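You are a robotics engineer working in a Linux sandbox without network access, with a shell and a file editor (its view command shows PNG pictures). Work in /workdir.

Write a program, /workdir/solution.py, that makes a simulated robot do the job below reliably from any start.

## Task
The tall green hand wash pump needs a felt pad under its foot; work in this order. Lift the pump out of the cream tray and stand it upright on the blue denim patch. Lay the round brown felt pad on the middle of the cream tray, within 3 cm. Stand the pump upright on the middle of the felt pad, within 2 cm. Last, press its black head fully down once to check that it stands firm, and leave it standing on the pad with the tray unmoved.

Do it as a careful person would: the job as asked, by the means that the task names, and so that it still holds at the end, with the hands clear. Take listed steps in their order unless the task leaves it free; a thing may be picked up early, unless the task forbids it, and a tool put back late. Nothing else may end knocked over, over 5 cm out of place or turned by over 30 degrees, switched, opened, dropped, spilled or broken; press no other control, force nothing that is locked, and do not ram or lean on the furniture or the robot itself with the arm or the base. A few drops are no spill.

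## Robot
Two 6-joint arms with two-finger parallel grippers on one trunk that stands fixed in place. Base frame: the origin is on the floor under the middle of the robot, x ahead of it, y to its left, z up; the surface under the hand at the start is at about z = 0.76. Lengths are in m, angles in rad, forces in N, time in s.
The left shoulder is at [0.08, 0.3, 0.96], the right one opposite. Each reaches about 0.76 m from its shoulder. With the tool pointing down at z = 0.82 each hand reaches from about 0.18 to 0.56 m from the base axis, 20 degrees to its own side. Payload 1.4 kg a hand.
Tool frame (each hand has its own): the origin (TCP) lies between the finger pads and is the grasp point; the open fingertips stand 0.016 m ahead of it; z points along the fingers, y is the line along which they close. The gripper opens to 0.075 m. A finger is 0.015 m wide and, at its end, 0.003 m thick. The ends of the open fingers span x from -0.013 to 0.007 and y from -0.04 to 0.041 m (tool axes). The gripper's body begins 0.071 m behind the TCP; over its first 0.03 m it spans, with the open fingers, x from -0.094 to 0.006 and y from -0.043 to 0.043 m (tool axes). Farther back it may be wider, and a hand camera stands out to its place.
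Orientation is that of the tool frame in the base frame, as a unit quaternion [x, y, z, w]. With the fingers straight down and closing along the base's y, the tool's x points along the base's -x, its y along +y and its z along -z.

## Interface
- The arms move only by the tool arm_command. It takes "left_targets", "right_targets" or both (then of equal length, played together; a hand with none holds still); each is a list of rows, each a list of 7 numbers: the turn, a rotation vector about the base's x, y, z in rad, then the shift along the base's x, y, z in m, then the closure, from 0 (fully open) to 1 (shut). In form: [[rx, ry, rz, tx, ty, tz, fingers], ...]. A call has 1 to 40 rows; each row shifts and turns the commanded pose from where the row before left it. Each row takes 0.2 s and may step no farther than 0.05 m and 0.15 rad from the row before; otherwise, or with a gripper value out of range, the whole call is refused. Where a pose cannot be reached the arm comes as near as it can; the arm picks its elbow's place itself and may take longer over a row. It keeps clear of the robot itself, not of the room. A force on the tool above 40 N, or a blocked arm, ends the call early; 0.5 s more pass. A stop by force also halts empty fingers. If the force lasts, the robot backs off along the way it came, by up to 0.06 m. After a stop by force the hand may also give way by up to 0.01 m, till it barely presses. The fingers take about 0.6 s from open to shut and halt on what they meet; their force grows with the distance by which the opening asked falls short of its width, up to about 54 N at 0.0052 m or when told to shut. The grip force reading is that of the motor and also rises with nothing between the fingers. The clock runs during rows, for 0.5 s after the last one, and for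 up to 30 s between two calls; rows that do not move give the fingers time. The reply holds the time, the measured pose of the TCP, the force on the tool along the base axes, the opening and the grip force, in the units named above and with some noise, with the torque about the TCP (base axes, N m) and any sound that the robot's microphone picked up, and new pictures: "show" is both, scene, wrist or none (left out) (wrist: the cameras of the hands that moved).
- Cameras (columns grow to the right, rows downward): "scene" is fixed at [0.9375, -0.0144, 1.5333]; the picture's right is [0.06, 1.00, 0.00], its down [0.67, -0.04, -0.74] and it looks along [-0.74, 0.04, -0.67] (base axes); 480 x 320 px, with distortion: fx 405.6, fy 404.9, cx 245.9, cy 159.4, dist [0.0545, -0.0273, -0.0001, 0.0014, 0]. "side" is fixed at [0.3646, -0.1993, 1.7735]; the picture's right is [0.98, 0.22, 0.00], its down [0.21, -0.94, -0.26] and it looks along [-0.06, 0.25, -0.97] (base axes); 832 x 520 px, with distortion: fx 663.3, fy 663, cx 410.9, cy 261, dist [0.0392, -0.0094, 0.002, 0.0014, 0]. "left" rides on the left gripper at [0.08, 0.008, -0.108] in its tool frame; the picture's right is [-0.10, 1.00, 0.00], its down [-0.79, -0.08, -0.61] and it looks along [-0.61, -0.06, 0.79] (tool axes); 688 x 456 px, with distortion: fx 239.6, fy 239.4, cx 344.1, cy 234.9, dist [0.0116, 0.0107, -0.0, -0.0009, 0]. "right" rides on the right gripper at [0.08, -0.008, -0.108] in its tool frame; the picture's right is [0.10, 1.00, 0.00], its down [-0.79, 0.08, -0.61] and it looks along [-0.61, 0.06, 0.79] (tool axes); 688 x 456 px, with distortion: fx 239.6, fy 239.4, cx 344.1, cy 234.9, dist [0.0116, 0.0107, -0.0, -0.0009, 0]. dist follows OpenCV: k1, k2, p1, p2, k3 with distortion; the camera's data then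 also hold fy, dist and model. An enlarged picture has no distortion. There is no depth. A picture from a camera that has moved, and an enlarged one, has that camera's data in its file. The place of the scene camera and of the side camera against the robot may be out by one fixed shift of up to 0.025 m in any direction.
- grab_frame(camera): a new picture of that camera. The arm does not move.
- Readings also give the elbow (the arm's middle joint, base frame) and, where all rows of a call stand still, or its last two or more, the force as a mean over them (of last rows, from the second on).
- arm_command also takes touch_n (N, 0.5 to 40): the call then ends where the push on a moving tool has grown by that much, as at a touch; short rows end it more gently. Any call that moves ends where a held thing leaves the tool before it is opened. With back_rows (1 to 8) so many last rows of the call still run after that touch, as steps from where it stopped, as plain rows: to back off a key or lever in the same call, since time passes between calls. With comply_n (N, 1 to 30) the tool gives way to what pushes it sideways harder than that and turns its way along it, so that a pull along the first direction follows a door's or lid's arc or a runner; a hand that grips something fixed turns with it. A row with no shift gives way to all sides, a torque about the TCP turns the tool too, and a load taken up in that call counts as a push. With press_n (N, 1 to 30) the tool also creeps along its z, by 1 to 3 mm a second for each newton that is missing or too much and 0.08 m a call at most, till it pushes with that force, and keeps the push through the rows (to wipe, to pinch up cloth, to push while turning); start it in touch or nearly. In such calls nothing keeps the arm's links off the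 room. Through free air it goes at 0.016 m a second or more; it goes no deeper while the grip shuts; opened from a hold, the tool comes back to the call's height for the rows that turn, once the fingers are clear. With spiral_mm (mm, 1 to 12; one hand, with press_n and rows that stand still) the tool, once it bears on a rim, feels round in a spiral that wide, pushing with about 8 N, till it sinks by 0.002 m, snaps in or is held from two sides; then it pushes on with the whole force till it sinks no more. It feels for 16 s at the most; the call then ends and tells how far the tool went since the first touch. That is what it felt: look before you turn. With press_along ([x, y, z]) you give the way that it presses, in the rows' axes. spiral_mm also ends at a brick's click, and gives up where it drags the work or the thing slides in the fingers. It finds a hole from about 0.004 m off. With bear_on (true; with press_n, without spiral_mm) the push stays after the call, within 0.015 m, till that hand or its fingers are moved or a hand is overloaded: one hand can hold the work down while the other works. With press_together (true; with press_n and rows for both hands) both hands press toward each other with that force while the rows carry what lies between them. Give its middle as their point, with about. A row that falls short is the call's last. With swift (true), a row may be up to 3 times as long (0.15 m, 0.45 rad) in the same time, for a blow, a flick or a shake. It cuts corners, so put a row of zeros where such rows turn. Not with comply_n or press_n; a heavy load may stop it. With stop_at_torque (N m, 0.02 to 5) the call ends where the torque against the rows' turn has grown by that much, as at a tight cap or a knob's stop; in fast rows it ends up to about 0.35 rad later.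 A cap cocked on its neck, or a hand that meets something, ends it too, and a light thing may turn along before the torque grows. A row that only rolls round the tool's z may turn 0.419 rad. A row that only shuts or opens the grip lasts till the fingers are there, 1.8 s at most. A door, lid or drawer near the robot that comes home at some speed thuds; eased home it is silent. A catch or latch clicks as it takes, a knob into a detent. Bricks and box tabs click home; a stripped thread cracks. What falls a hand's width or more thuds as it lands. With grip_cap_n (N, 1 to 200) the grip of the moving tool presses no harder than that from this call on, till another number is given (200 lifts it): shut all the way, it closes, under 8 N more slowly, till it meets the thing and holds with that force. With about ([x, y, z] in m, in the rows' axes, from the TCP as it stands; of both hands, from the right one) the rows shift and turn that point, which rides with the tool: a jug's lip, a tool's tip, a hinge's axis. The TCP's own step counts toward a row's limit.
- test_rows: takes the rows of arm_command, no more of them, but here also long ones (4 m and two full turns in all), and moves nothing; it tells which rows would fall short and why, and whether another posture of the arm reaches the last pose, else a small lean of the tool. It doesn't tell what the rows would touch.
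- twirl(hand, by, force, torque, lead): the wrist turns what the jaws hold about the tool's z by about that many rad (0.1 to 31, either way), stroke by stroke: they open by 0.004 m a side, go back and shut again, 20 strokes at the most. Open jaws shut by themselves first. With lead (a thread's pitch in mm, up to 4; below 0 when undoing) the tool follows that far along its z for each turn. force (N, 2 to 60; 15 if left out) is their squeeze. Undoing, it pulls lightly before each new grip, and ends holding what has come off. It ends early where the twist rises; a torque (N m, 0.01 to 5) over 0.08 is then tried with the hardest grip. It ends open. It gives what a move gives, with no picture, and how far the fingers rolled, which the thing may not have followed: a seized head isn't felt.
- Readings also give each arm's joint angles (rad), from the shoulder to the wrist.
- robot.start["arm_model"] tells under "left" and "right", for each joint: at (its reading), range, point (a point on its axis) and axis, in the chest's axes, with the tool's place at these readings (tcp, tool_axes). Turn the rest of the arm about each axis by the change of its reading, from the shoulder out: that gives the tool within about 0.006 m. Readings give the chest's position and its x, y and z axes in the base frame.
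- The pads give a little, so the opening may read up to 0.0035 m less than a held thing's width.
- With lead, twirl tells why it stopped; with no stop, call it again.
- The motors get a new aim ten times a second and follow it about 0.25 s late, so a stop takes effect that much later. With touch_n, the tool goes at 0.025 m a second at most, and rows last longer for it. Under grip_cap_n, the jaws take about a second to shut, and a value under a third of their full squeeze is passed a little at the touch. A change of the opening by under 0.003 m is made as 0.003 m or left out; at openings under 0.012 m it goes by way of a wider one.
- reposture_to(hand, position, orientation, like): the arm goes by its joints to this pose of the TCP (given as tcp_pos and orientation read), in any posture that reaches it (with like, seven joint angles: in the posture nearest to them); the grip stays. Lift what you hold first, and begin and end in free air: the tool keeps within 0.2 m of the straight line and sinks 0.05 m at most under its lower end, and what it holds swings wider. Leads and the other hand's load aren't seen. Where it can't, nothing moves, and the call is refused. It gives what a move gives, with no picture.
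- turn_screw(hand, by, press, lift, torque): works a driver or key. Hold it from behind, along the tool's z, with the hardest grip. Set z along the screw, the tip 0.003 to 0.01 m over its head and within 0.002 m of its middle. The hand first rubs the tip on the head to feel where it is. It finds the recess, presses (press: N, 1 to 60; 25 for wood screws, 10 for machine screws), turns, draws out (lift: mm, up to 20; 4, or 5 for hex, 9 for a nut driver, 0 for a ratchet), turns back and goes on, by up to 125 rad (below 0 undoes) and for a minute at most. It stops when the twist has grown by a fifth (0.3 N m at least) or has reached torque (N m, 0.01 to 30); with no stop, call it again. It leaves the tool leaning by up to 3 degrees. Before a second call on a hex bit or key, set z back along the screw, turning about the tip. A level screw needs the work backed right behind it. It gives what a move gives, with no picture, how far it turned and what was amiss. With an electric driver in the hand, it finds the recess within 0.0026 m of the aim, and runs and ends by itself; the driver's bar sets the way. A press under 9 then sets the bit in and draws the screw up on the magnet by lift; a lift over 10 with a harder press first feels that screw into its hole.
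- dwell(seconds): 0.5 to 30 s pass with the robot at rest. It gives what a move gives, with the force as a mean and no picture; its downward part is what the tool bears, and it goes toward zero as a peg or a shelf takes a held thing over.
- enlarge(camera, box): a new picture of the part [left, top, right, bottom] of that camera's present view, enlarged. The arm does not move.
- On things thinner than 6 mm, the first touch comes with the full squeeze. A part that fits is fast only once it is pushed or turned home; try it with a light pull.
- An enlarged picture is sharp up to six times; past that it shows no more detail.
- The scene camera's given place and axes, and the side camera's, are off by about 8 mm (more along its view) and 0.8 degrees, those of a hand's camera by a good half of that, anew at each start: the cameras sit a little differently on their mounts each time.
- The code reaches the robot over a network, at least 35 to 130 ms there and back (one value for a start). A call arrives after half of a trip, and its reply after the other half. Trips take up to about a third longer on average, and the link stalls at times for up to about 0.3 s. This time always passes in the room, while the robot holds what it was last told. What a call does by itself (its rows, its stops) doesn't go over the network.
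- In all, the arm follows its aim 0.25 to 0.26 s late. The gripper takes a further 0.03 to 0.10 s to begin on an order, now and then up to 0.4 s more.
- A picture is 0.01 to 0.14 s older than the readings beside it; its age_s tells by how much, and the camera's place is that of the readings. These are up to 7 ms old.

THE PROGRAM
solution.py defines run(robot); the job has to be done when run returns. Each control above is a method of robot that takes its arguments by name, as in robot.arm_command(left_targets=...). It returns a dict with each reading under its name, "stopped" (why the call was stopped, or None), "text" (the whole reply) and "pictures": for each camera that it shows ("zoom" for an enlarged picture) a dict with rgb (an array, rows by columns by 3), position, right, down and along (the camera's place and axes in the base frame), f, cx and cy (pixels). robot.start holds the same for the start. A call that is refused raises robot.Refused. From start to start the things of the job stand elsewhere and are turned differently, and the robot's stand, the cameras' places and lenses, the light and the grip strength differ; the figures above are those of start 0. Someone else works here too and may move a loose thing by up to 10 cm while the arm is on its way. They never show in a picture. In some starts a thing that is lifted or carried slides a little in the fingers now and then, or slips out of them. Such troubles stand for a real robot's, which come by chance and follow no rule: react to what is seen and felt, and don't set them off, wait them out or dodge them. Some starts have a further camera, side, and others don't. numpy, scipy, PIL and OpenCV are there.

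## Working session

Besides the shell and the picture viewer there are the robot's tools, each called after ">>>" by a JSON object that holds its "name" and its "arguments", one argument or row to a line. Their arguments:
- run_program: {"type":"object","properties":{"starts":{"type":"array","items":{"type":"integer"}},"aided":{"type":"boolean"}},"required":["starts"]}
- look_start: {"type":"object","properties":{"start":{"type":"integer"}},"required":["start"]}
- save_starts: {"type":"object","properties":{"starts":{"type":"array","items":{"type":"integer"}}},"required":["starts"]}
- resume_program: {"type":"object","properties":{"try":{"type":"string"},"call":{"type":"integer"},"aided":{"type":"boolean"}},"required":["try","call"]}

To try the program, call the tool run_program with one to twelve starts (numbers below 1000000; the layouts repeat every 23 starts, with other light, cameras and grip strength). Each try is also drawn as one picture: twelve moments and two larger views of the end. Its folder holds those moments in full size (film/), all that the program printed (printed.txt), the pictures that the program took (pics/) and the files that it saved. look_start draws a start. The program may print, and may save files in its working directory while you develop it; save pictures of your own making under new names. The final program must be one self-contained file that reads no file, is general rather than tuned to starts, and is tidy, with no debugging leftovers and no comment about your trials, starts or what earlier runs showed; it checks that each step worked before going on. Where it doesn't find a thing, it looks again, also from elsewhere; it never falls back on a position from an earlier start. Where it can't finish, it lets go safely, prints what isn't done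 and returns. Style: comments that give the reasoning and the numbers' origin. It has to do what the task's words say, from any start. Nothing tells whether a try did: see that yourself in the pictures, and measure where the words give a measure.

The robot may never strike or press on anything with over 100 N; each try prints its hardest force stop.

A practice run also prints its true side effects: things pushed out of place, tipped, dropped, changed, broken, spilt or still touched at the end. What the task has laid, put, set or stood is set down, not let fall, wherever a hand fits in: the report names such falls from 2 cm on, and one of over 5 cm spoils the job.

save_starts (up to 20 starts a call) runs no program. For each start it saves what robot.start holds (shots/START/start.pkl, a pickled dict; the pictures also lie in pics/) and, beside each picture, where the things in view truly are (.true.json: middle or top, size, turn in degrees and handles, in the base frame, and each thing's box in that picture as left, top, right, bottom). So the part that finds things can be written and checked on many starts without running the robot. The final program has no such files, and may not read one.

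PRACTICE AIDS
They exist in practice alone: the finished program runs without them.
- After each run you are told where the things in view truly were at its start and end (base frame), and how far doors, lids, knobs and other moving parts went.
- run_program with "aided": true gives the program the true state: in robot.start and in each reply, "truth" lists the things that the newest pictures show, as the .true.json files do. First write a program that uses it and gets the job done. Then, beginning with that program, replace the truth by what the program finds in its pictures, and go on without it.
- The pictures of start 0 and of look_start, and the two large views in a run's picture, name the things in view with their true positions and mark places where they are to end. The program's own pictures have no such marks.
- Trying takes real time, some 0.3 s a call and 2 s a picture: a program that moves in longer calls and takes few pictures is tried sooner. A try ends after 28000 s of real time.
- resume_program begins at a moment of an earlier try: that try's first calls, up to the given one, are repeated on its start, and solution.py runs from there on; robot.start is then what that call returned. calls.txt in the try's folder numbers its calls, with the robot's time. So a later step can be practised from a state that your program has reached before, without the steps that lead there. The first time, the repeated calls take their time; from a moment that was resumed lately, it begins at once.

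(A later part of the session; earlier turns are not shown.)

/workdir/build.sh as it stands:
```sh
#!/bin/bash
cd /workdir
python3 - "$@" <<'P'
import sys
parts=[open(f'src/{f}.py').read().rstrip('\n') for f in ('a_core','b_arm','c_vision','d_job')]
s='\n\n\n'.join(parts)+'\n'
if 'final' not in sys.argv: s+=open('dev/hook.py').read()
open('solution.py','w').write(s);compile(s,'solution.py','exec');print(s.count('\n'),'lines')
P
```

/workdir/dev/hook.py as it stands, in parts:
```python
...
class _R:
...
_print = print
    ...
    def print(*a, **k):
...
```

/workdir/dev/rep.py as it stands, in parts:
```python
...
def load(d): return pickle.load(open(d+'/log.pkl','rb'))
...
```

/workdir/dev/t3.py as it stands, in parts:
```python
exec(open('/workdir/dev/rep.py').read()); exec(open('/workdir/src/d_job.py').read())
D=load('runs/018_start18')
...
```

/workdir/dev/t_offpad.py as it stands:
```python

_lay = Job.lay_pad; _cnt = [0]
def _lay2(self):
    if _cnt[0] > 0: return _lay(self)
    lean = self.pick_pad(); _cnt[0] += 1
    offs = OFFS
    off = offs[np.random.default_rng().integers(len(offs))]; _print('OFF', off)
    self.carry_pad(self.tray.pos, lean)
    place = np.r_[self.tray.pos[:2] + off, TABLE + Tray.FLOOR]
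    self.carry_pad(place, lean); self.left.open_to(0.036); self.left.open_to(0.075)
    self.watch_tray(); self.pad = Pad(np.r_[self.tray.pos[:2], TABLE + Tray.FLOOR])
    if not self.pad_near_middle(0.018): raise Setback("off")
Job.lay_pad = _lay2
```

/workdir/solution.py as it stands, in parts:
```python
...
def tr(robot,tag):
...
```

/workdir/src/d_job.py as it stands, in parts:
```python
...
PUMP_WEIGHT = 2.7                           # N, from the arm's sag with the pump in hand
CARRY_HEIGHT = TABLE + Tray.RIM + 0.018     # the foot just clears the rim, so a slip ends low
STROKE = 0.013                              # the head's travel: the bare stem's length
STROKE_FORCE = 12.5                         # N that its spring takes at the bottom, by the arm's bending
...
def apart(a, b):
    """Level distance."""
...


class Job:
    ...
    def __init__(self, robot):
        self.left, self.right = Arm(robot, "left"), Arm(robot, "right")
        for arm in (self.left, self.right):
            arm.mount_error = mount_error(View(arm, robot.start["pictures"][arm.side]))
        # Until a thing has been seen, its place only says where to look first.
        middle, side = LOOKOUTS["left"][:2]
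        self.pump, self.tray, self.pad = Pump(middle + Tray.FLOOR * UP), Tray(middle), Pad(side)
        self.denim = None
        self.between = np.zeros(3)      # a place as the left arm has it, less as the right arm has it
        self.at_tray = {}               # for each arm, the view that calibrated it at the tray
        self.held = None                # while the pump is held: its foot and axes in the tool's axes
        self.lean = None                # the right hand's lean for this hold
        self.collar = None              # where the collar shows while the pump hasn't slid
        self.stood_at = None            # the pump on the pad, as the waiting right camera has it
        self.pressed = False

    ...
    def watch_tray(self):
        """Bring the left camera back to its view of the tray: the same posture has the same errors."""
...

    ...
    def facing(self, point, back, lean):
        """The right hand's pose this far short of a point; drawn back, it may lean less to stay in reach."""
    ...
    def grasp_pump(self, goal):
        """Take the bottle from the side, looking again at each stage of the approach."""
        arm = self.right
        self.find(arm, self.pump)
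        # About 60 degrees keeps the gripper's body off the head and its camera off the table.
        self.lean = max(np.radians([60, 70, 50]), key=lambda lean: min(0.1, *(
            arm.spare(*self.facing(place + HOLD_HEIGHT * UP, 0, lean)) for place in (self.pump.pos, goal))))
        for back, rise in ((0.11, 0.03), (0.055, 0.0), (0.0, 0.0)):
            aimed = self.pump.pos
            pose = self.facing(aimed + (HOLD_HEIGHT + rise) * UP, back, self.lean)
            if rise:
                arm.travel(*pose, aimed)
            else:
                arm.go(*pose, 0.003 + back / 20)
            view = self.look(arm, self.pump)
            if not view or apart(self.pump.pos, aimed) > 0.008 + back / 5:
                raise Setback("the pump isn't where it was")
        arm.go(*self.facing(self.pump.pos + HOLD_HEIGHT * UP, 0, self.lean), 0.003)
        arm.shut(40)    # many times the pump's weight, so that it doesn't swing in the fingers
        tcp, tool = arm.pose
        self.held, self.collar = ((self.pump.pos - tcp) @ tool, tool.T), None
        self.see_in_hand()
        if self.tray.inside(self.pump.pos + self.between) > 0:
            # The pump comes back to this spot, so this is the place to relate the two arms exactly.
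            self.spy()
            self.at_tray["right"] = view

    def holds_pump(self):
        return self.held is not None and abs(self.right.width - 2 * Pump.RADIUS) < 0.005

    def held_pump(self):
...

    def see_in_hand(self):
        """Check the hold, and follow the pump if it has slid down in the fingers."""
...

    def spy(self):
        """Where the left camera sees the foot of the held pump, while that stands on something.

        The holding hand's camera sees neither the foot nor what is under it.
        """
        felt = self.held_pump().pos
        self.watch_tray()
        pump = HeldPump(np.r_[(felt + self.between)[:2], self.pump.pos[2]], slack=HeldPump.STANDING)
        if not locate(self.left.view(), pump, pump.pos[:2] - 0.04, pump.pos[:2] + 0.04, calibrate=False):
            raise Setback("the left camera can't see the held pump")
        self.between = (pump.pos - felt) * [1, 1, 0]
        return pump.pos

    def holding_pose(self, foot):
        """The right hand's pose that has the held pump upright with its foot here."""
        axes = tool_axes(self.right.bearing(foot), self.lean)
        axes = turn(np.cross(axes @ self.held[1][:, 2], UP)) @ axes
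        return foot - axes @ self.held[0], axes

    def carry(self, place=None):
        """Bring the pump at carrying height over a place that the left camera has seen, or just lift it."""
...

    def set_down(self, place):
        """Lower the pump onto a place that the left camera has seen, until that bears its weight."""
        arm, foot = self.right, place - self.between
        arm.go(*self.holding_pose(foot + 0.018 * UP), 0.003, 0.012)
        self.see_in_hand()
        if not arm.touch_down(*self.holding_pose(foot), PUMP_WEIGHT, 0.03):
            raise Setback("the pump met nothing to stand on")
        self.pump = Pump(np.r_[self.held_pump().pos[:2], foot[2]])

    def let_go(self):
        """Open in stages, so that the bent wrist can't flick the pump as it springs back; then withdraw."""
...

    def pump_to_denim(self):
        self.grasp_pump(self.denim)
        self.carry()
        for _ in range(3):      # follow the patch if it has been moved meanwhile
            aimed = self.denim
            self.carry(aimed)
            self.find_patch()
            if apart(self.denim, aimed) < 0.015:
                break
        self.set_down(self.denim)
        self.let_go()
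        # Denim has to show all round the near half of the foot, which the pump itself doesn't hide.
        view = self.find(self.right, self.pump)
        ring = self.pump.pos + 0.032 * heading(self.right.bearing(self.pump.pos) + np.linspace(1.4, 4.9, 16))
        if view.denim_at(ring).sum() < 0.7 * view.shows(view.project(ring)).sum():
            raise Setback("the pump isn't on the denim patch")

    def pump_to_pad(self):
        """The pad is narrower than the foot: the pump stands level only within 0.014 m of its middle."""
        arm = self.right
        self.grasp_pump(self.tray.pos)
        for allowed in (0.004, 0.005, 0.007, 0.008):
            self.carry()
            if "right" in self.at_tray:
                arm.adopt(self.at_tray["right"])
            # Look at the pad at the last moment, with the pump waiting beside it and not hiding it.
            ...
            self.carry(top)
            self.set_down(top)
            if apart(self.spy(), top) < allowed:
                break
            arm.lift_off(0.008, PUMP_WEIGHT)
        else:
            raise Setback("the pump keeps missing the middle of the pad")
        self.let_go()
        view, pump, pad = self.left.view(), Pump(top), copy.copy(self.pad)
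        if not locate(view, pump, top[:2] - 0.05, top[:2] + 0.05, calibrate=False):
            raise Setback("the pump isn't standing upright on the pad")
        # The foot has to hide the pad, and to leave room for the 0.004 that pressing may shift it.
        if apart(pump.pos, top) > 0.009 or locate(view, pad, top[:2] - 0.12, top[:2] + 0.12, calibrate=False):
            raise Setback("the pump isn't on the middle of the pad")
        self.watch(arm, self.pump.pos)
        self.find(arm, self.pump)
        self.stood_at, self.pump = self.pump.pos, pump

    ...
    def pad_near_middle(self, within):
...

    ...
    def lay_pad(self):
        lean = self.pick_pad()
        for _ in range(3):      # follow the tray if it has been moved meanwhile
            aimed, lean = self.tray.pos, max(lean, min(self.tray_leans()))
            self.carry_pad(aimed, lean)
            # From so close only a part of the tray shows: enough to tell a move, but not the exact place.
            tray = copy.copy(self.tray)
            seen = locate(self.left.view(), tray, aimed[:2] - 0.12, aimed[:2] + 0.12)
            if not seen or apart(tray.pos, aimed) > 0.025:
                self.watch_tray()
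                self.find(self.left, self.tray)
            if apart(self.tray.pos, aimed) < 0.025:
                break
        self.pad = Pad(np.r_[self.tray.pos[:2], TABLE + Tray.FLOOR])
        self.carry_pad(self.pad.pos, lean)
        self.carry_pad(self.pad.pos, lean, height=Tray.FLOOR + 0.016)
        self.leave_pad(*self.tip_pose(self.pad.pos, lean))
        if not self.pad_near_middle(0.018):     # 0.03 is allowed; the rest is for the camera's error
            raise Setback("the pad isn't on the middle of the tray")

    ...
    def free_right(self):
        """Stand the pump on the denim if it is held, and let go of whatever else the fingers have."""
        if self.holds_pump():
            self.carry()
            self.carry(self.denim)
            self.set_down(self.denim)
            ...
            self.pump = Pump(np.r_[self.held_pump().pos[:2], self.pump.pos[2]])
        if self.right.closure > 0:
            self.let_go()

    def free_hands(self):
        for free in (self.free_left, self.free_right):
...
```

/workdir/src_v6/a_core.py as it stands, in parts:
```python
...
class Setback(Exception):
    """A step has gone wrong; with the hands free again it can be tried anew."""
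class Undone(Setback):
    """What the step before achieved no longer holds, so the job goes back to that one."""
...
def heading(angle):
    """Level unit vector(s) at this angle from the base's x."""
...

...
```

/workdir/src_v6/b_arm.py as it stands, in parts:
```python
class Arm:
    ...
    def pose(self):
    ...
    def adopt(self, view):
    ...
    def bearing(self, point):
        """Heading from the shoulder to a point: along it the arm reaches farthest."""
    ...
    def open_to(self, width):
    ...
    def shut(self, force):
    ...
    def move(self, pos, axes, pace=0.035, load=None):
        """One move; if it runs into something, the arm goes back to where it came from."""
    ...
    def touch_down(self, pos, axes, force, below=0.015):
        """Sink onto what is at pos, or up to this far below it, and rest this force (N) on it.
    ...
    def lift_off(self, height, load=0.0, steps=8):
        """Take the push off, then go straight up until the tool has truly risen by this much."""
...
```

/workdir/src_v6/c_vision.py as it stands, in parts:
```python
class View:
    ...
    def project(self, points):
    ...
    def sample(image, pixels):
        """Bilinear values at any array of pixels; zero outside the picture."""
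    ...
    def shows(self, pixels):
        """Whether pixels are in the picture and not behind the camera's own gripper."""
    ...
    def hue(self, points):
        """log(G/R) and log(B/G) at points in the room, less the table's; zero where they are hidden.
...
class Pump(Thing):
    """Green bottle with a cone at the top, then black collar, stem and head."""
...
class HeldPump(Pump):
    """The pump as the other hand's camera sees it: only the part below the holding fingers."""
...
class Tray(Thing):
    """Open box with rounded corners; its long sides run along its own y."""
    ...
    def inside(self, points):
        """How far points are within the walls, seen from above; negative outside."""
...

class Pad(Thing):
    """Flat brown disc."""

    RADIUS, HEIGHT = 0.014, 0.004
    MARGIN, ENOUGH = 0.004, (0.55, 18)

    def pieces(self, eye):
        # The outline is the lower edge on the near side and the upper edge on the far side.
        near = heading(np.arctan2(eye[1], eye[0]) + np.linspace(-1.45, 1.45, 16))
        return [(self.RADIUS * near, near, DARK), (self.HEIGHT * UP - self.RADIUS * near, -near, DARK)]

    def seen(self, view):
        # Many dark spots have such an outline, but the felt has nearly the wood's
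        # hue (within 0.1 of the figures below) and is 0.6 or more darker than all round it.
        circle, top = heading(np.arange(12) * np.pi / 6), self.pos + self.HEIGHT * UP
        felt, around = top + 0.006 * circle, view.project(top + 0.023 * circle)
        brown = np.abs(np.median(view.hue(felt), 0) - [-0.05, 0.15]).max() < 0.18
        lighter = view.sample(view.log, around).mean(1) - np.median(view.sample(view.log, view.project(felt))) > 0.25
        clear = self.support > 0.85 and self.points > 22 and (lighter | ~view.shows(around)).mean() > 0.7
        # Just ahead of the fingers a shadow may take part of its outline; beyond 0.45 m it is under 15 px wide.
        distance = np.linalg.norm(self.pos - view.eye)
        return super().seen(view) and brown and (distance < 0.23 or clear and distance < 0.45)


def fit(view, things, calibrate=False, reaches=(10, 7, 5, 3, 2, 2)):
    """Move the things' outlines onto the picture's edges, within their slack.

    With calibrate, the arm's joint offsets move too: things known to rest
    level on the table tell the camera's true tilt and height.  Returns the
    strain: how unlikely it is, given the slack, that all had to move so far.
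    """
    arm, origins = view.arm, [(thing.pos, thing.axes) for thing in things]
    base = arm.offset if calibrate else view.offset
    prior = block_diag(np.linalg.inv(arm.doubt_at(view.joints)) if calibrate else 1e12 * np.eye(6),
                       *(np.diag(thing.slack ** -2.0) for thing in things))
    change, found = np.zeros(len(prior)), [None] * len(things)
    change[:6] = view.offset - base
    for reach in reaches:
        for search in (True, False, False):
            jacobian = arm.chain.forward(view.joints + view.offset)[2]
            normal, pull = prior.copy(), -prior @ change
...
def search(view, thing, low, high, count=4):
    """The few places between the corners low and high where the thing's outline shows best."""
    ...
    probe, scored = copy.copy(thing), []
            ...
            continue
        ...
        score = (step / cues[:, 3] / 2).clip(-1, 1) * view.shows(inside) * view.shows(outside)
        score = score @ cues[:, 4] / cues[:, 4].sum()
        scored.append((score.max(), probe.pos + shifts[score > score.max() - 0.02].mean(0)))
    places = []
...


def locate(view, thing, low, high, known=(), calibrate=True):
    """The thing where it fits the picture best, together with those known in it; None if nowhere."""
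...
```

View /tmp/m.png

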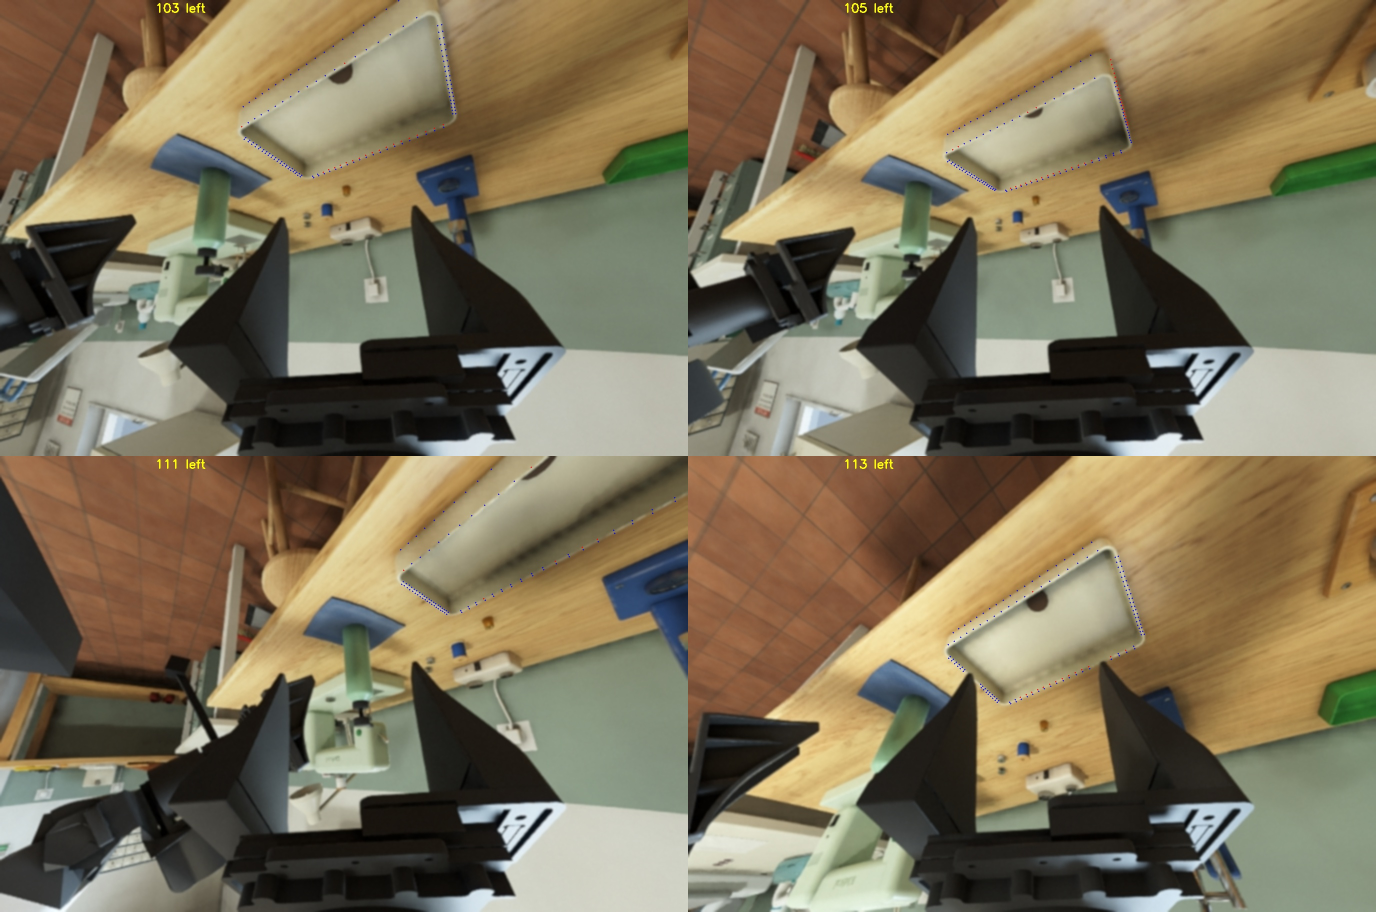

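```bash
cd /workdir && cat > dev/t_stab.py <<'P'

def _stab(self):
    arm = self.right; rng = np.random.default_rng()
    self.grasp_pump(self.tray.pos); self.carry(); arm.adopt(self.at_tray["right"])
    self.carry(self.tray.pos + self.tray.axes @ [0, -0.06, 0]); self.pad_near_middle(0.03)
    top = np.r_[self.pad.pos[:2], TABLE + Tray.FLOOR + Pad.HEIGHT]
    self.carry(top); self.set_down(top); self.spy()
    def T():
        ax = np.array(_TR['hand wash pump head']['axis']); foot = np.array(_TR['hand wash pump']['centre']) + 0.076 * ax
        return foot, -ax[:2] * 57.3, np.array(_TR['felt pad']['centre'])
    out = []
    for k in range(26):
        foot, tilt, pad = T()
        felt = self.held_pump().pos
        a = rng.uniform(0, 2 * np.pi); r = rng.uniform(0.004, 0.011)
        goal = felt + np.r_[(pad - foot)[:2], 0] + r * heading(np.array(a)); goal[2] = top[2]
        arm.lift_off(0.006, PUMP_WEIGHT)
        arm.go(*self.holding_pose(goal + 0.008 * UP), 0.003, 0.012)
        arm.touch_down(*self.holding_pose(goal), PUMP_WEIGHT, 0.03)
        foot0, tilt0, pad0 = T(); ts = []
        for gap in (0.004, 0.004, 0.009, 0.016, 0.016):
            arm.open_to(2 * Pump.RADIUS + gap); f, t, p = T(); ts.append(round(float(np.linalg.norm(t)), 1))
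            if len(ts) == 2: off = (f - p)[:2] * 1000
        _print('R %.1f' % np.linalg.norm(off), off.round(), 'held', ((foot0 - pad0)[:2] * 1000).round(), 't0', tilt0.round(), ts, t.round() if ts[-1] > 1 else '')
        arm.open_to(2 * Pump.RADIUS + 0.004)
        tcp, tool = arm.pose
        arm.move(np.r_[tcp[:2], top[2] + HOLD_HEIGHT], tool, 0.01)
        arm.shut(40); tcp, tool = arm.pose
        self.held = (np.r_[(self.held_pump().pos)[:2], top[2]] - tcp) @ tool, self.held[1]
    self.free_hands(); self.pressed = True
    raise Setback('end')
Job.pump_to_pad = _stab
P
./build.sh && cat dev/t_stab.py >> solution.py && cd /tmp/imp && python3 -c "import runpy; runpy.run_path('/workdir/solution.py')"
```

```text
1337 lines
```

>>> {"name": "run_program", "arguments": {
  "starts": [20,11,3],
  "aided": true
}}

```text
start 20: the program ran to its end; ended at 799 s after 625 calls; force stops 1, the hardest at 40 N; side effects: hand wash tipped; sewer lifter was changed; picture: runs/034_start20/film.png
truly, at the start (base frame, m): hand wash pump middle [0.485, 0.05, 0.84], turned 90.0 degrees; denim patch middle [0.482, -0.218, 0.763], its own corners [[0.569, -0.27, 0.763], [0.555, -0.153, 0.765], [0.398, -0.168, 0.763], [0.412, -0.285, 0.763]], 100% lying open; felt pad middle [0.422, 0.261, 0.762], turned -99.0 degrees; guest tray middle [0.485, 0.05, 0.777], turned 90.0 degrees; hand wash pump head middle [0.492, 0.05, 0.939], slid to -0.0 (shut 0.0, open 0.013); red wool cake middle [0.456, 0.4, 0.79], turned -90.0 degrees; sewing machine sew key middle [0.636, -0.398, 0.925], slid to -0.0 (shut 0.0, open 0.002); sewing machine foot lifter middle [0.676, -0.353, 0.943], turned to 40.0 degrees (shut 0.0, open 40.0); wool winder crank middle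 [0.529, 0.56, 0.829], turned to 0.0 degrees (shut 0.0, open 180.0); wool winder spindle middle [0.586, 0.56, 0.873], turned to 0.0 degrees (shut 0.0, open 90.0); white bobbin middle [0.736, -0.22, 0.766], turned 90.0 degrees; blue thread spool middle [0.716, -0.14, 0.781], turned 90.0 degrees; sewing machine middle [0.676, -0.53, 0.899], turned -90.0 degrees; brass thimble middle [0.676, -0.06, 0.771], turned 90.0 degrees; button press lever middle [0.679, 0.098, 1.082], turned to 0.0 degrees (shut 0.0, open 66.0); button press ram middle [0.751, 0.129, 0.937], slid to 0.0 (shut 0.0, open 0.076)
truly, at the end (base frame, m): hand wash pump middle [0.524, 0.134, 0.804], turned 99.0 degrees; denim patch middle [0.482, -0.218, 0.763], its own corners [[0.569, -0.27, 0.763], [0.555, -0.153, 0.765], [0.398, -0.168, 0.763], [0.412, -0.285, 0.763]], 100% lying open; felt pad middle [0.489, 0.058, 0.766], turned -118.0 degrees; guest tray middle [0.5, 0.054, 0.777], turned 86.0 degrees; hand wash pump head middle [0.611, 0.178, 0.825], slid to -0.0 (shut 0.0, open 0.013); button press lever middle [0.679, 0.098, 1.082], turned to 0.0 degrees (shut 0.0, open 66.0); red wool cake middle [0.456, 0.4, 0.79], turned -90.0 degrees; brass thimble middle [0.676, -0.06, 0.771], turned 90.0 degrees; button press ram middle [0.751, 0.129, 0.937], slid to 0.0 (shut 0.0, open 0.076); blue thread spool middle [0.716, -0.14, 0.781], turned 90.0 degrees
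truly, parts that move: hand wash pump head slides from 0 (shut) to 13 (open) mm: -0 at the start, -0 to -0 on the way, -0 at the end; sewing machine sew key slides from 0 (shut) to 2 (open) mm: -0 at the start, -0 to -0 on the way, -0 at the end; sewing machine foot lifter turns from 0 (shut) to 40 (open) degrees: 40 at the start, 20.7 to 40 on the way, 21.3 at the end; wool winder crank turns from 0 (shut) to 180 (open) degrees: 0 at the start, 0 to 0 on the way, 0 at the end; wool winder spindle turns from 0 (shut) to 90 (open) degrees: 0 at the start, 0 to 0 on the way, 0 at the end; button press lever turns from 0 (shut) to 66 (open) degrees: 0 at the start, 0 to 0 on the way, 0 at the end; button press ram slides from 0 (shut) to 76 (open) mm: 0 at the start, 0 to 0 on the way, 0 at the end; sewing machine switch turns from -7 (shut) to 7 (open) degrees: -7 at the start, -7 to -7 on the way, -7 at the end
R 11.8 [-9. -7.] held [-10.  -7.] t0 [ 1. -0.] [4.5, 4.5, 4.5, 4.1, 4.1] [-3. -2.]
R 48.3 [-29.  39.] held [0. 3.] t0 [-4. -4.] [55.6, 55.7, 55.7, 55.7, 55.7] [48. 28.]
R 48.3 [-29.  39.] held [-29.  39.] t0 [48. 28.] [55.7, 55.7, 55.7, 55.7, 55.7] [48. 28.]
R 48.3 [-29.  39.] held [-29.  39.] t0 [48. 28.] [55.7, 55.7, 55.7, 55.7, 55.7] [48. 28.]
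R 48.3 [-29.  39.] held [-29.  39.] t0 [48. 28.] [55.7, 55.7, 55.7, 55.7, 55.7] [48. 28.]
R 48.3 [-29.  39.] held [-29.  39.] t0 [48. 28.] [55.7, 55.7, 55.7, 55.7, 55.7] [48. 28.]
R 48.3 [-29.  39.] held [-29.  39.] t0 [48. 28.] [55.7, 55.7, 55.7, 55.7, 55.7] [48. 28.]
R 48.3 [-29.  39.] held [-29.  39.] t0 [48. 28.] [55.7, 55.7, 55.7, 55.7, 55.7] [48. 28.]
R 48.3 [-29.  39.] held [-29.  39.] t0 [48. 28.] [55.7, 55.7, 55.7, 55.7, 55.7] [48. 28.]
R 48.3 [-29.  39.] held [-29.  39.] t0 [48. 28.] [55.7, 55.7, 55.7, 55.7, 55.7] [48. 28.]
R 48.3 [-29.  39.] held [-29.  39.] t0 [48. 28.] [55.7, 55.7, 55.7, 55.7, 55.7] [48. 28.]
Setback: the right arm was stopped: stopped in row 5 (right hand): the force on the tool passed its limit at 40 N (the readings are from after the stop); the commanded pose is now the measured one.
Setback: can't see the pump.
Setback: can't see the pump.
Setback: can't see the pump.
Setback: can't see the pump.
Setback: can't see the pump.
Setback: can't see the pump.
Setback: can't see the pump.
Setback: can't see the pump.
Setback: can't see the pump.
Setback: can't see the pump.
Setback: can't see the pump.
Setback: can't see the pump.
Not done: stand the pump on the middle of the pad; press the pump's head fully down; leave the pump on the pad with the tray unmoved.
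calls 625 pics 92 time 799.3

start 11: the program ran to its end; ended at 781 s after 564 calls; force stops 0; side effects: hand wash tipped; picture: runs/034_start11/film.png
truly, at the start (base frame, m): hand wash pump middle [0.485, 0.1, 0.84], turned 90.0 degrees; denim patch middle [0.482, -0.168, 0.763], its own corners [[0.569, -0.22, 0.763], [0.555, -0.103, 0.765], [0.398, -0.118, 0.763], [0.412, -0.235, 0.763]], 100% lying open; felt pad middle [0.565, 0.335, 0.762], turned 57.0 degrees; guest tray middle [0.485, 0.1, 0.777], turned 90.0 degrees; hand wash pump head middle [0.492, 0.1, 0.939], slid to -0.0 (shut 0.0, open 0.013); red wool cake middle [0.456, 0.45, 0.79], turned -90.0 degrees; sewing machine sew key middle [0.636, -0.348, 0.925], slid to -0.0 (shut 0.0, open 0.002); wool winder crank middle [0.529, 0.61, 0.829], turned to 0.0 degrees (shut 0.0, open 180.0); sewing machine middle [0.676, -0.48, 0.899], turned -90.0 degrees; wool winder spindle middle [0.586, 0.61, 0.873], turned to 0.0 degrees (shut 0.0, open 90.0); button press lever middle [0.679, 0.148, 1.082], turned to 0.0 degrees (shut 0.0, open 66.0); button press ram middle [0.751, 0.179, 0.937], slid to 0.0 (shut 0.0, open 0.076); white bobbin middle [0.736, -0.17, 0.766], turned 90.0 degrees; sewing machine switch middle [0.618, -0.62, 0.85], turned to -7.0 degrees (shut -7.0, open 7.0); blue thread spool middle [0.716, -0.09, 0.781], turned 90.0 degrees; bare steel bobbin middle [0.786, -0.21, 0.766], turned 90.0 degrees
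truly, at the end (base frame, m): hand wash pump middle [0.511, 0.386, 0.783], turned 93.0 degrees; denim patch middle [0.482, -0.168, 0.763], its own corners [[0.569, -0.22, 0.763], [0.555, -0.103, 0.765], [0.398, -0.118, 0.763], [0.412, -0.235, 0.763]], 100% lying open; felt pad middle [0.489, 0.12, 0.766], turned 30.0 degrees; guest tray middle [0.488, 0.092, 0.777], turned 88.0 degrees; hand wash pump head middle [0.61, 0.399, 0.782], slid to -0.0 (shut 0.0, open 0.013); red wool cake middle [0.456, 0.45, 0.79], turned -90.0 degrees; button press lever middle [0.679, 0.148, 1.082], turned to 0.0 degrees (shut 0.0, open 66.0); brass thimble middle [0.676, -0.01, 0.771], turned 90.0 degrees; button press ram middle [0.751, 0.179, 0.937], slid to 0.0 (shut 0.0, open 0.076); blue thread spool middle [0.716, -0.09, 0.781], turned 90.0 degrees
truly, parts that move: hand wash pump head slides from 0 (shut) to 13 (open) mm: -0 at the start, -0 to 0.4 on the way, -0 at the end; sewing machine sew key slides from 0 (shut) to 2 (open) mm: -0 at the start, -0 to -0 on the way, -0 at the end; wool winder crank turns from 0 (shut) to 180 (open) degrees: 0 at the start, 0 to 0 on the way, 0 at the end; wool winder spindle turns from 0 (shut) to 90 (open) degrees: 0 at the start, 0 to 0 on the way, 0 at the end; button press lever turns from 0 (shut) to 66 (open) degrees: 0 at the start, 0 to 0 on the way, 0 at the end; button press ram slides from 0 (shut) to 76 (open) mm: 0 at the start, 0 to 0 on the way, 0 at the end; sewing machine switch turns from -7 (shut) to 7 (open) degrees: -7 at the start, -7 to -7 on the way, -7 at the end; sewing machine foot lifter turns from 0 (shut) to 40 (open) degrees: 40 at the start, 40 to 40 on the way, 40 at the end
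R 5.4 [ 2. -5.] held [ 1. -4.] t0 [ 1. -1.] [0.0, 0.0, 0.0, 0.0, 0.0] 
R 13.2 [ -1. -13.] held [ -0. -13.] t0 [-1. -2.] [5.6, 5.4, 6.0, 8.6, 9.2] [-0. -9.]
Setback: the right arm was stopped: stopped in row 3 (right hand): the held thing left the tool; the commanded pose is now the measured one.
R 6.2 [-0. -6.] held [ 0. -6.] t0 [-2. -1.] [0.0, 0.8, 0.0, 0.0, 0.0] 
R 8.9 [-7. -6.] held [-6. -6.] t0 [-2. -2.] [2.4, 6.1, 6.1, 6.1, 5.7] [-3. -5.]
R 267.0 [-54. 261.] held [-1.  3.] t0 [-7. -7.] [56.9, 57.4, 57.4, 57.4, 57.4] [57.  3.]
R 267.0 [-54. 261.] held [-54. 261.] t0 [57.  3.] [57.4, 57.4, 57.4, 57.4, 57.4] [57.  3.]
R 267.0 [-54. 261.] held [-54. 261.] t0 [57.  3.] [57.4, 57.4, 57.4, 57.4, 57.4] [57.  3.]
R 267.0 [-54. 261.] held [-54. 261.] t0 [57.  3.] [57.4, 57.4, 57.4, 57.4, 57.4] [57.  3.]
Setback: something is in the right hand's way.
Setback: can't see the pump.
Setback: can't see the pump.
Setback: can't see the pump.
Setback: can't see the pump.
Setback: can't see the pump.
Setback: can't see the pump.
Setback: can't see the pump.
Setback: can't see the pump.
Setback: can't see the pump.
Setback: can't see the pump.
Setback: can't see the pump.
Not done: stand the pump on the middle of the pad; press the pump's head fully down; leave the pump on the pad with the tray unmoved.
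calls 564 pics 102 time 781.0

start 3: the program ran to its end; ended at 570 s after 451 calls; force stops 0; side effects: hand wash tipped; picture: runs/034_start3/film.png
truly, at the start (base frame, m): hand wash pump middle [0.435, 0.05, 0.84], turned 90.0 degrees; denim patch middle [0.432, -0.218, 0.763], its own corners [[0.519, -0.27, 0.763], [0.505, -0.153, 0.765], [0.348, -0.168, 0.763], [0.362, -0.285, 0.763]], 100% lying open; felt pad middle [0.461, 0.237, 0.762], turned -60.0 degrees; guest tray middle [0.435, 0.05, 0.777], turned 90.0 degrees; hand wash pump head middle [0.442, 0.05, 0.939], slid to -0.0 (shut 0.0, open 0.013); red wool cake middle [0.406, 0.4, 0.79], turned -90.0 degrees; sewing machine sew key middle [0.586, -0.398, 0.925], slid to -0.0 (shut 0.0, open 0.002); sewing machine foot lifter middle [0.626, -0.353, 0.943], turned to 40.0 degrees (shut 0.0, open 40.0); wool winder crank middle [0.479, 0.56, 0.829], turned to 0.0 degrees (shut 0.0, open 180.0); wool winder spindle middle [0.536, 0.56, 0.873], turned to 0.0 degrees (shut 0.0, open 90.0); white bobbin middle [0.686, -0.22, 0.766], turned 90.0 degrees; blue thread spool middle [0.666, -0.14, 0.781], turned 90.0 degrees; sewing machine middle [0.626, -0.53, 0.899], turned -90.0 degrees; button press ram middle [0.701, 0.129, 0.937], slid to 0.0 (shut 0.0, open 0.076); brass thimble middle [0.626, -0.06, 0.771], turned 90.0 degrees; bare steel bobbin middle [0.736, -0.26, 0.766], turned 90.0 degrees
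truly, at the end (base frame, m): hand wash pump middle [0.443, 0.106, 0.794], turned -44.0 degrees; denim patch middle [0.432, -0.218, 0.763], its own corners [[0.519, -0.27, 0.763], [0.505, -0.153, 0.765], [0.348, -0.168, 0.763], [0.362, -0.285, 0.763]], 100% lying open; felt pad middle [0.44, 0.058, 0.766], turned -86.0 degrees; guest tray middle [0.439, 0.05, 0.777], turned 89.0 degrees; hand wash pump head middle [0.519, 0.168, 0.809], slid to -0.0 (shut 0.0, open 0.013); button press lever middle [0.629, 0.098, 1.082], turned to 0.0 degrees (shut 0.0, open 66.0); red wool cake middle [0.406, 0.4, 0.79], turned -90.0 degrees; brass thimble middle [0.626, -0.06, 0.771], turned 90.0 degrees; button press ram middle [0.701, 0.129, 0.937], slid to 0.0 (shut 0.0, open 0.076); blue thread spool middle [0.666, -0.14, 0.781], turned 90.0 degrees
truly, parts that move: hand wash pump head slides from 0 (shut) to 13 (open) mm: -0 at the start, -0 to -0 on the way, -0 at the end; sewing machine sew key slides from 0 (shut) to 2 (open) mm: -0 at the start, -0 to -0 on the way, -0 at the end; sewing machine foot lifter turns from 0 (shut) to 40 (open) degrees: 40 at the start, 40 to 40 on the way, 40 at the end; wool winder crank turns from 0 (shut) to 180 (open) degrees: 0 at the start, 0 to 0 on the way, 0 at the end; wool winder spindle turns from 0 (shut) to 90 (open) degrees: 0 at the start, 0 to 0 on the way, 0 at the end; button press ram slides from 0 (shut) to 76 (open) mm: 0 at the start, 0 to 0 on the way, 0 at the end; button press lever turns from 0 (shut) to 66 (open) degrees: 0 at the start, 0 to 0 on the way, 0 at the end; sewing machine switch turns from -7 (shut) to 7 (open) degrees: -7 at the start, -7 to -7 on the way, -7 at the end
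R 8.3 [ 1. -8.] held [ 0. -7.] t0 [-0. -1.] [1.3, 0.8, 1.7, 1.7, 1.7] [-0. -2.]
R 53.3 [-53.  -3.] held [1. 5.] t0 [-2. -2.] [55.6, 57.2, 57.2, 57.2, 57.2] [42. 38.]
R 53.3 [-53.  -3.] held [-53.  -3.] t0 [42. 38.] [57.2, 57.2, 57.2, 57.2, 57.2] [42. 38.]
R 53.3 [-53.  -3.] held [-53.  -3.] t0 [42. 38.] [57.2, 57.2, 57.2, 57.2, 57.2] [42. 38.]
R 53.3 [-53.  -3.] held [-53.  -3.] t0 [42. 38.] [57.2, 57.2, 57.2, 57.2, 57.2] [42. 38.]
R 53.3 [-53.  -3.] held [-53.  -3.] t0 [42. 38.] [57.2, 57.2, 57.2, 57.2, 57.2] [42. 38.]
Setback: something is in the right hand's way.
Setback: can't see the pump.
Setback: can't see the pump.
Setback: can't see the pump.
Setback: can't see the pump.
Setback: can't see the pump.
Setback: can't see the pump.
Setback: can't see the pump.
Setback: can't see the pump.
Setback: can't see the pump.
Setback: can't see the pump.
Setback: can't see the pump.
Setback: can't see the pump.
Not done: stand the pump on the middle of the pad; press the pump's head fully down; leave the pump on the pad with the tray unmoved.
calls 451 pics 93 time 570.2
```

```bash
cd /workdir && cat > dev/place.py <<'P'
import re,glob,sys,numpy as np
np.set_printoptions(precision=1,suppress=True,linewidth=200)
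num=lambda s:np.array([float(x) for x in re.findall(r'-?\d+\.?\d*',s)])
R=[]
for f in sorted(glob.glob('runs/*/trace.txt')):
    d=f.split('/')[1]
    if not any(d.startswith(a) for a in sys.argv[1:]): continue
    on=False;pad=None;tr=None;lastspy=None;att=0
    for l in open(f):
        if l.startswith('== pump_to_pad'): on=True;att=0;lastspy=None
        if l.startswith('== press_head'): on=False
        if not on: continue
        m=re.search(r'PIC left foot (\[.*?\]) tilt (\[.*?\])/\d+.*pad (\[.*?\])',l)
        if m: tr=[num(x) for x in m.groups()]
        if 'PIC left' in l and not m: tr=None
        m=re.search(r'locate Pad [\d./]+ (\[.*?\])',l)
        if m and tr: pad=(num(m.group(1)),tr[2])
        m=re.search(r'locate HeldPump [\d./]+ (\[.*?\]) tilt (\[.*?\])',l)
        if m and tr and pad:
            att+=1
            lastspy=dict(d=d,att=att,meas=(num(m.group(1))-pad[0])[:2],true0=(tr[0]-pad[1])[:2],true=(tr[0]-tr[2])[:2],tilt=tr[1],mt=num(m.group(2)),after=None);R.append(lastspy)
        m=re.search(r'locate Pump [\d./]+ (\[.*?\])',l)
        if m and lastspy and lastspy['after'] is None and tr and 'left' and prev_left: lastspy['after']=(tr[0]-tr[2])[:2]; lastspy['mafter']=(num(m.group(1))-pad[0])[:2]
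        if 'PIC' in l: prev_left='left' in l
def st(n,a): a=np.array(a); print('%-28s n=%d mean'%(n,len(a)),a.mean(0),'sd',a.std(0),'|.| 50/90/max',np.percentile(np.linalg.norm(a,axis=1),[50,90,100]))
st('measured miss, 1st',[r['meas'] for r in R if r['att']==1])
if any(r['att']>1 for r in R): st('measured miss, later',[r['meas'] for r in R if r['att']>1])
st('true(before pad)-meas',[r['true0']-r['meas'] for r in R])
st('pad shift',[r['true0']-r['true'] for r in R])
st('true-meas',[r['true']-r['meas'] for r in R])
st('tilt held',[r['tilt'] for r in R]); st('tilt meas',[r['mt'] for r in R])
A=[r for r in R if r['after'] is not None]
st('release shift',[r['after']-r['true'] for r in A]); st('final',[r['after'] for r in A]); st('final-meas after',[r['after']-r['mafter'] for r in A])
print('attempts',np.bincount([r['att'] for r in R]))
P
python3 dev/place.py 019 02 030 031 032
```

```text
measured miss, 1st           n=43 mean [-0.   1.5] sd [1.7 1.9] |.| 50/90/max [2.4 4.2 6.2]
measured miss, later         n=4 mean [-0.4  3.1] sd [1.7 1. ] |.| 50/90/max [3.8 4.4 4.6]
true(before pad)-meas        n=47 mean [-0.4  0.4] sd [0.7 0.6] |.| 50/90/max [1.  1.7 2.1]
pad shift                    n=47 mean [1.1 0.9] sd [0.8 0.6] |.| 50/90/max [1.4 2.8 3.6]
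true-meas                    n=47 mean [-1.5 -0.4] sd [0.9 0.8] |.| 50/90/max [1.8 2.7 4. ]
tilt held                    n=47 mean [-0.2 -0.1] sd [0.8 0.7] |.| 50/90/max [1.  1.4 2.2]
tilt meas                    n=47 mean [0.1 0. ] sd [0.2 0.3] |.| 50/90/max [0.2 0.5 1.2]
release shift                n=42 mean [-0.1  0.1] sd [0.5 0.4] |.| 50/90/max [0.5 1.  1.3]
final                        n=42 mean [-1.8  1. ] sd [1.9 1.8] |.| 50/90/max [2.9 4.9 7.5]
final-meas after             n=42 mean [-1.8 -0.4] sd [0.9 0.8] |.| 50/90/max [1.8 3.1 4.1]
attempts [ 0 43  4]
```

```bash
cd /workdir && cat > dev/slips.py <<'P'
import pickle,glob,numpy as np
for d in sorted(glob.glob('runs/*/log.pkl')):
    name=d.split('/')[1]
    if name<'016': continue
    L=pickle.load(open(d,'rb'))['log']; g={}; path={}
    for i,(n,k,r) in enumerate(L):
        if 'right_width' not in r or n!='arm_command': continue
        s='left' if 'left_targets' in k else 'right'
        p=np.array(r[s+'_tcp_pos'])
        if 'grip_cap_n' in k: g[s]=(r['time'],p); path[s]=[p]
        elif s in path: path[s].append(p)
        if r.get('stopped') and 'held thing' in r['stopped']:
            P=np.array(path[s]); 
            print(name,s,'t+%.1f'%(r['time']-g[s][0]),'dz %.0f'%((p-g[s][1])[2]*1000),'dxy %.0f'%(np.linalg.norm((p-g[s][1])[:2])*1000),'path %.0f'%(np.linalg.norm(np.diff(P,axis=0),axis=1).sum()*1000),'at',(p*1000).round())
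P
python3 dev/slips.py
```

```text
016_start22 right t+3.6 dz 67 dxy 12 path 68 at [ 494. -259.  943.]
019_start1002 right t+2.8 dz 62 dxy 7 path 62 at [434.  14. 945.]
020_start2001 right t+3.3 dz 71 dxy 10 path 71 at [438.  63. 949.]
020_start2001 left t+5.3 dz 43 dxy 55 path 95 at [431. 213. 819.]
020_start2002 right t+2.3 dz 56 dxy 7 path 56 at [ 537. -216.  940.]
020_start2002 right t+2.8 dz 68 dxy 10 path 68 at [ 531. -217.  950.]
020_start2008 right t+3.0 dz 57 dxy 7 path 57 at [492.  60. 932.]
020_start2008 right t+3.1 dz 61 dxy 6 path 61 at [482.  53. 938.]
021_start2011 right t+3.1 dz 59 dxy 9 path 59 at [539. 114. 938.]
021_start2011 right t+2.7 dz 65 dxy 9 path 66 at [ 535. -160.  936.]
021_start2014 right t+2.1 dz 57 dxy 10 path 58 at [ 434. -271.  938.]
021_start2015 right t+2.3 dz 57 dxy 8 path 58 at [ 486. -217.  928.]
021_start2015 right t+2.4 dz 57 dxy 9 path 58 at [ 481. -224.  928.]
022_start2010 right t+2.3 dz 60 dxy 9 path 61 at [ 492. -216.  939.]
022_start2014 right t+2.7 dz 67 dxy 10 path 67 at [ 431. -269.  948.]
023_start2014 right t+2.6 dz 55 dxy 6 path 56 at [ 429. -275.  939.]
025_start17 right t+2.4 dz 57 dxy 8 path 58 at [ 436. -213.  948.]
025_start17 left t+5.1 dz 37 dxy 48 path 87 at [447.  72. 817.]
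028_start1 right t+2.5 dz 59 dxy 7 path 59 at [532.  64. 945.]
028_start1 left t+2.5 dz 39 dxy 16 path 42 at [495. 189. 829.]
028_start10 left t+13.2 dz 7 dxy 158 path 242 at [532. 101. 782.]
028_start19 right t+2.2 dz 60 dxy 10 path 61 at [501. 102. 918.]
029_start1 right t+3.7 dz 67 dxy 7 path 67 at [535.  61. 955.]
031_start1 right t+2.7 dz 62 dxy 11 path 63 at [ 535. -215.  942.]
032_start1 left t+7.3 dz 47 dxy 210 path 252 at [522.  87. 829.]
032_start1 left t+18.5 dz 19 dxy 82 path 655 at [534.  42. 801.]
032_start11 right t+3.6 dz 62 dxy 8 path 62 at [477. 120. 951.]
034_start11 right t+1.5 dz 26 dxy 13 path 29 at [483. 100. 908.]
```

```bash
cd /workdir && python3 - <<'P'
p='src/d_job.py'; s=open(p).read()
def rep(a,b,n=1):
    global s
    assert s.count(a)==n,(a,s.count(a)); s=s.replace(a,b)
def between(a,b,new):
    global s
    i=s.index(a); j=s.index(b,i); s=s[:i]+new+s[j:]

rep('''        self.pump, self.tray, self.pad = Pump(middle + Tray.FLOOR * UP), Tray(middle), Pad(side)
''','''        self.pump, self.tray = Pump(middle + Tray.FLOOR * UP), Tray(middle)
        self.pad = Pad(side, self.tray)
''')
rep('''        self.pad = Pad(np.r_[self.tray.pos[:2], TABLE + Tray.FLOOR])
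''','''        self.pad.pos = np.r_[self.tray.pos[:2], TABLE + Tray.FLOOR]
''')
rep('''STROKE = 0.013 ''','''PAD_DRAG = 0.0014                           # foot and pad slide this far ahead as the wrist is unloaded
STROKE = 0.013 ''')
rep('''        arm.shut(40)    # many times the pump's weight, so that it doesn't swing in the fingers
        tcp, tool = arm.pose
        self.held, self.collar = ((self.pump.pos - tcp) @ tool, tool.T), None
        self.see_in_hand()
        if self.tray''','''        self.take_hold()
        if self.tray''')
rep('''    def holds_pump(self):''','''    def take_hold(self):
        self.right.shut(40)     # many times the pump's weight, so that it doesn't swing in the fingers
        tcp, tool = self.right.pose
        self.held, self.collar = ((self.pump.pos - tcp) @ tool, tool.T), None
        self.see_in_hand()

    def holds_pump(self):''')
between('    def spy(self):','    def holding_pose','''    def spy(self):
        """The held pump as the left camera sees it, while it stands on something.

        The holding hand's camera sees neither the foot nor what is under it.
        """
        felt = self.held_pump()
        self.watch_tray()
        pump = HeldPump(np.r_[(felt.pos + self.between)[:2], self.pump.pos[2]], felt.axes, HeldPump.STANDING)
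        if not locate(self.left.view(), pump, pump.pos[:2] - 0.04, pump.pos[:2] + 0.04, calibrate=False):
            raise Setback("the left camera can't see the held pump")
        self.between = (pump.pos - felt.pos) * [1, 1, 0]
        self.held = self.held[0], self.right.pose[1].T @ pump.axes
        return pump

''')
between('    def set_down(self, place):','    def pump_to_denim','''    def set_down(self, place, within=0.005):
        """Lower the pump onto a place that the left camera has seen, until that bears its weight."""
        arm, foot = self.right, place - self.between
        if self.held_pump().pos[2] > foot[2] + 0.018:
            arm.go(*self.holding_pose(foot + 0.018 * UP), 0.003, 0.012)
            self.see_in_hand()
        for _ in range(6):      # friction leaves each move about 0.002 m off, so try till one is close
            arm.move(*self.holding_pose(foot + 0.006 * UP), 0.01)
            if apart(self.held_pump().pos, foot) < within:
                break
        pos, axes = arm.pose
        if not arm.touch_down(pos + (foot - self.held_pump().pos)[2] * UP, axes, PUMP_WEIGHT, 0.03):
            raise Setback("the pump met nothing to stand on")
        self.pump = Pump(np.r_[self.held_pump().pos[:2], foot[2]])

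    def loosen(self):
        """Open in stages, so that the bent wrist can't flick the pump as it springs back."""
        self.held = None
        for gap in (0.004, 0.004, 0.009):
            self.right.open_to(2 * Pump.RADIUS + gap)
        self.right.open_to(Arm.WIDEST)

    def withdraw(self):
        arm, pos = self.right, self.right.pos
        arm.go(*self.facing(pos + 0.005 * UP, 0.055, self.lean), 0.01, 0.015)
        arm.go(*self.facing(pos + 0.03 * UP, 0.11, self.lean))

''')
rep('''        self.set_down(self.denim)
        self.let_go()
''','''        self.set_down(self.denim)
        self.loosen()
        self.withdraw()
''')
between('    def pump_to_pad(self):','        view, pump, pad = self.left.view()','''    def stands_free(self):
        """Whether the pump stands by itself between the open fingers; on one it would lean by 6 degrees."""
        pump = Pump(self.pump.pos, slack=(0.004, 0.004, 0.001, 0.1, 0.1, 0.1))
        view = self.right.view()
        fit(view, [pump], reaches=(40, 20, 10, 5, 3, 2))
        return pump.seen(view) and apart(pump.axes[:, 2], UP) < np.radians(3)

    def centre_pump(self, top):
        """Set the held pump on the pad's top and open the fingers; returns where that top has got to.

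        The pad is soft and narrower than the foot.  From about 0.006 m off its
        middle the pump keels over, and if it is let go tilted it rocks over.
        """
        for allowed in (0.0025, 0.0025, 0.003, 0.0035, 0.0045):
            self.set_down(top, 0.001)
            top = top + PAD_DRAG * heading(self.right.bearing(top))
            pump = self.spy()
            if apart(pump.pos, top) < allowed and apart(pump.axes[:, 2], UP) < np.radians(1.2):
                self.loosen()
                if self.stands_free():
                    return top
                self.take_hold()
                self.spy()
            self.right.lift_off(0.004, PUMP_WEIGHT)
        raise Setback("the pump keeps missing the middle of the pad")

    def pump_to_pad(self):
        arm = self.right
        self.grasp_pump(self.tray.pos)
        self.carry()
        if "right" in self.at_tray:
            arm.adopt(self.at_tray["right"])
        # Look at the pad at the last moment, with the pump waiting beside it and not hiding it.
        self.carry(self.tray.pos + self.tray.axes @ [0, -0.06, 0])
        if not self.pad_near_middle(0.022):
            raise Undone("the pad has left the middle of the tray")
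        self.carry(self.pad.pos)
        top = self.centre_pump(np.r_[self.pad.pos[:2], TABLE + Tray.FLOOR + Pad.HEIGHT])
        self.withdraw()
''')
rep('''        # The foot has to hide the pad, and to leave room for the 0.004 that pressing may shift it.
        if apart(pump.pos, top) > 0.009 or''','''        # The foot has to be where it was set, and to hide the pad.
        if apart(pump.pos, top) > 0.007 or''')
rep('''        if self.right.closure > 0:
            self.let_go()
''','''        if self.right.closure > 0:
            self.loosen()
            self.withdraw()
''')
open(p,'w').write(s)

p='src/c_vision.py'; s=open(p).read()
between('class Pad(Thing):','def fit(','''class Pad(Thing):
    """Flat brown disc."""

    RADIUS, HEIGHT = 0.014, 0.004
    MARGIN, ENOUGH = 0.004, (0.55, 11)

    def __init__(self, pos, tray):
        super().__init__(pos)
        self.tray = tray

    def pieces(self, eye):
        # The outline is the lower edge on the near side and the upper edge on the far side.
        near = heading(np.arctan2(eye[1], eye[0]) + np.linspace(-1.45, 1.45, 16))
        return [(self.RADIUS * near, near, DARK), (self.HEIGHT * UP - self.RADIUS * near, -near, DARK)]

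    def outline(self, view):
        # In the tray, a point shows only if its sight line leaves by the opening.
        points, pixels, normals, cues = super().outline(view)
        if self.tray.inside(self.pos) > 0:
            sight = view.eye - points
            at_rim = points + sight * (TABLE + Tray.RIM - points[:, 2:]) / sight[:, 2:]
            cues[self.tray.inside(at_rim) < Tray.WALL + 0.002, 4] = 0
        return points, pixels, normals, cues

    def seen(self, view):
        # Many dark spots have such an outline, but the felt has nearly the wood's
        # hue (within 0.1 of the figures below) and is 0.6 or more darker than all round it.
        circle, top = heading(np.arange(12) * np.pi / 6), self.pos + self.HEIGHT * UP
        felt, around = top + 0.006 * circle, view.project(top + 0.023 * circle)
        brown = np.abs(np.median(view.hue(felt), 0) - [-0.05, 0.15]).max() < 0.18
        lighter = view.sample(view.log, around).mean(1) - np.median(view.sample(view.log, view.project(felt))) > 0.25
        # Nothing else in the tray looks like it, so there a third of its 32 points will do.
        most = self.points > 22 or self.tray.inside(self.pos) > 0
        clear = self.support > 0.85 and most and (lighter | ~view.shows(around)).mean() > 0.7
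        # Just ahead of the fingers a shadow may take part of its outline; beyond 0.45 m it is under 15 px wide.
        distance = np.linalg.norm(self.pos - view.eye)
        near = distance < 0.23 and self.points >= 18
        return super().seen(view) and brown and (near or clear and distance < 0.45)


''')
rep('''        score = score @ cues[:, 4] / cues[:, 4].sum()
''','''        score = score @ cues[:, 4] / cues[:, 4].sum()
''')
open(p,'w').write(s)
P
grep -n "Pad(" src/*.py dev/t_offpad.py dev/hook.py
```

```text
src/c_vision.py:240:class Pad(Thing):
src/d_job.py:31:        self.pad = Pad(side, self.tray)
dev/t_offpad.py:11:    self.watch_tray(); self.pad = Pad(np.r_[self.tray.pos[:2], TABLE + Tray.FLOOR])
```

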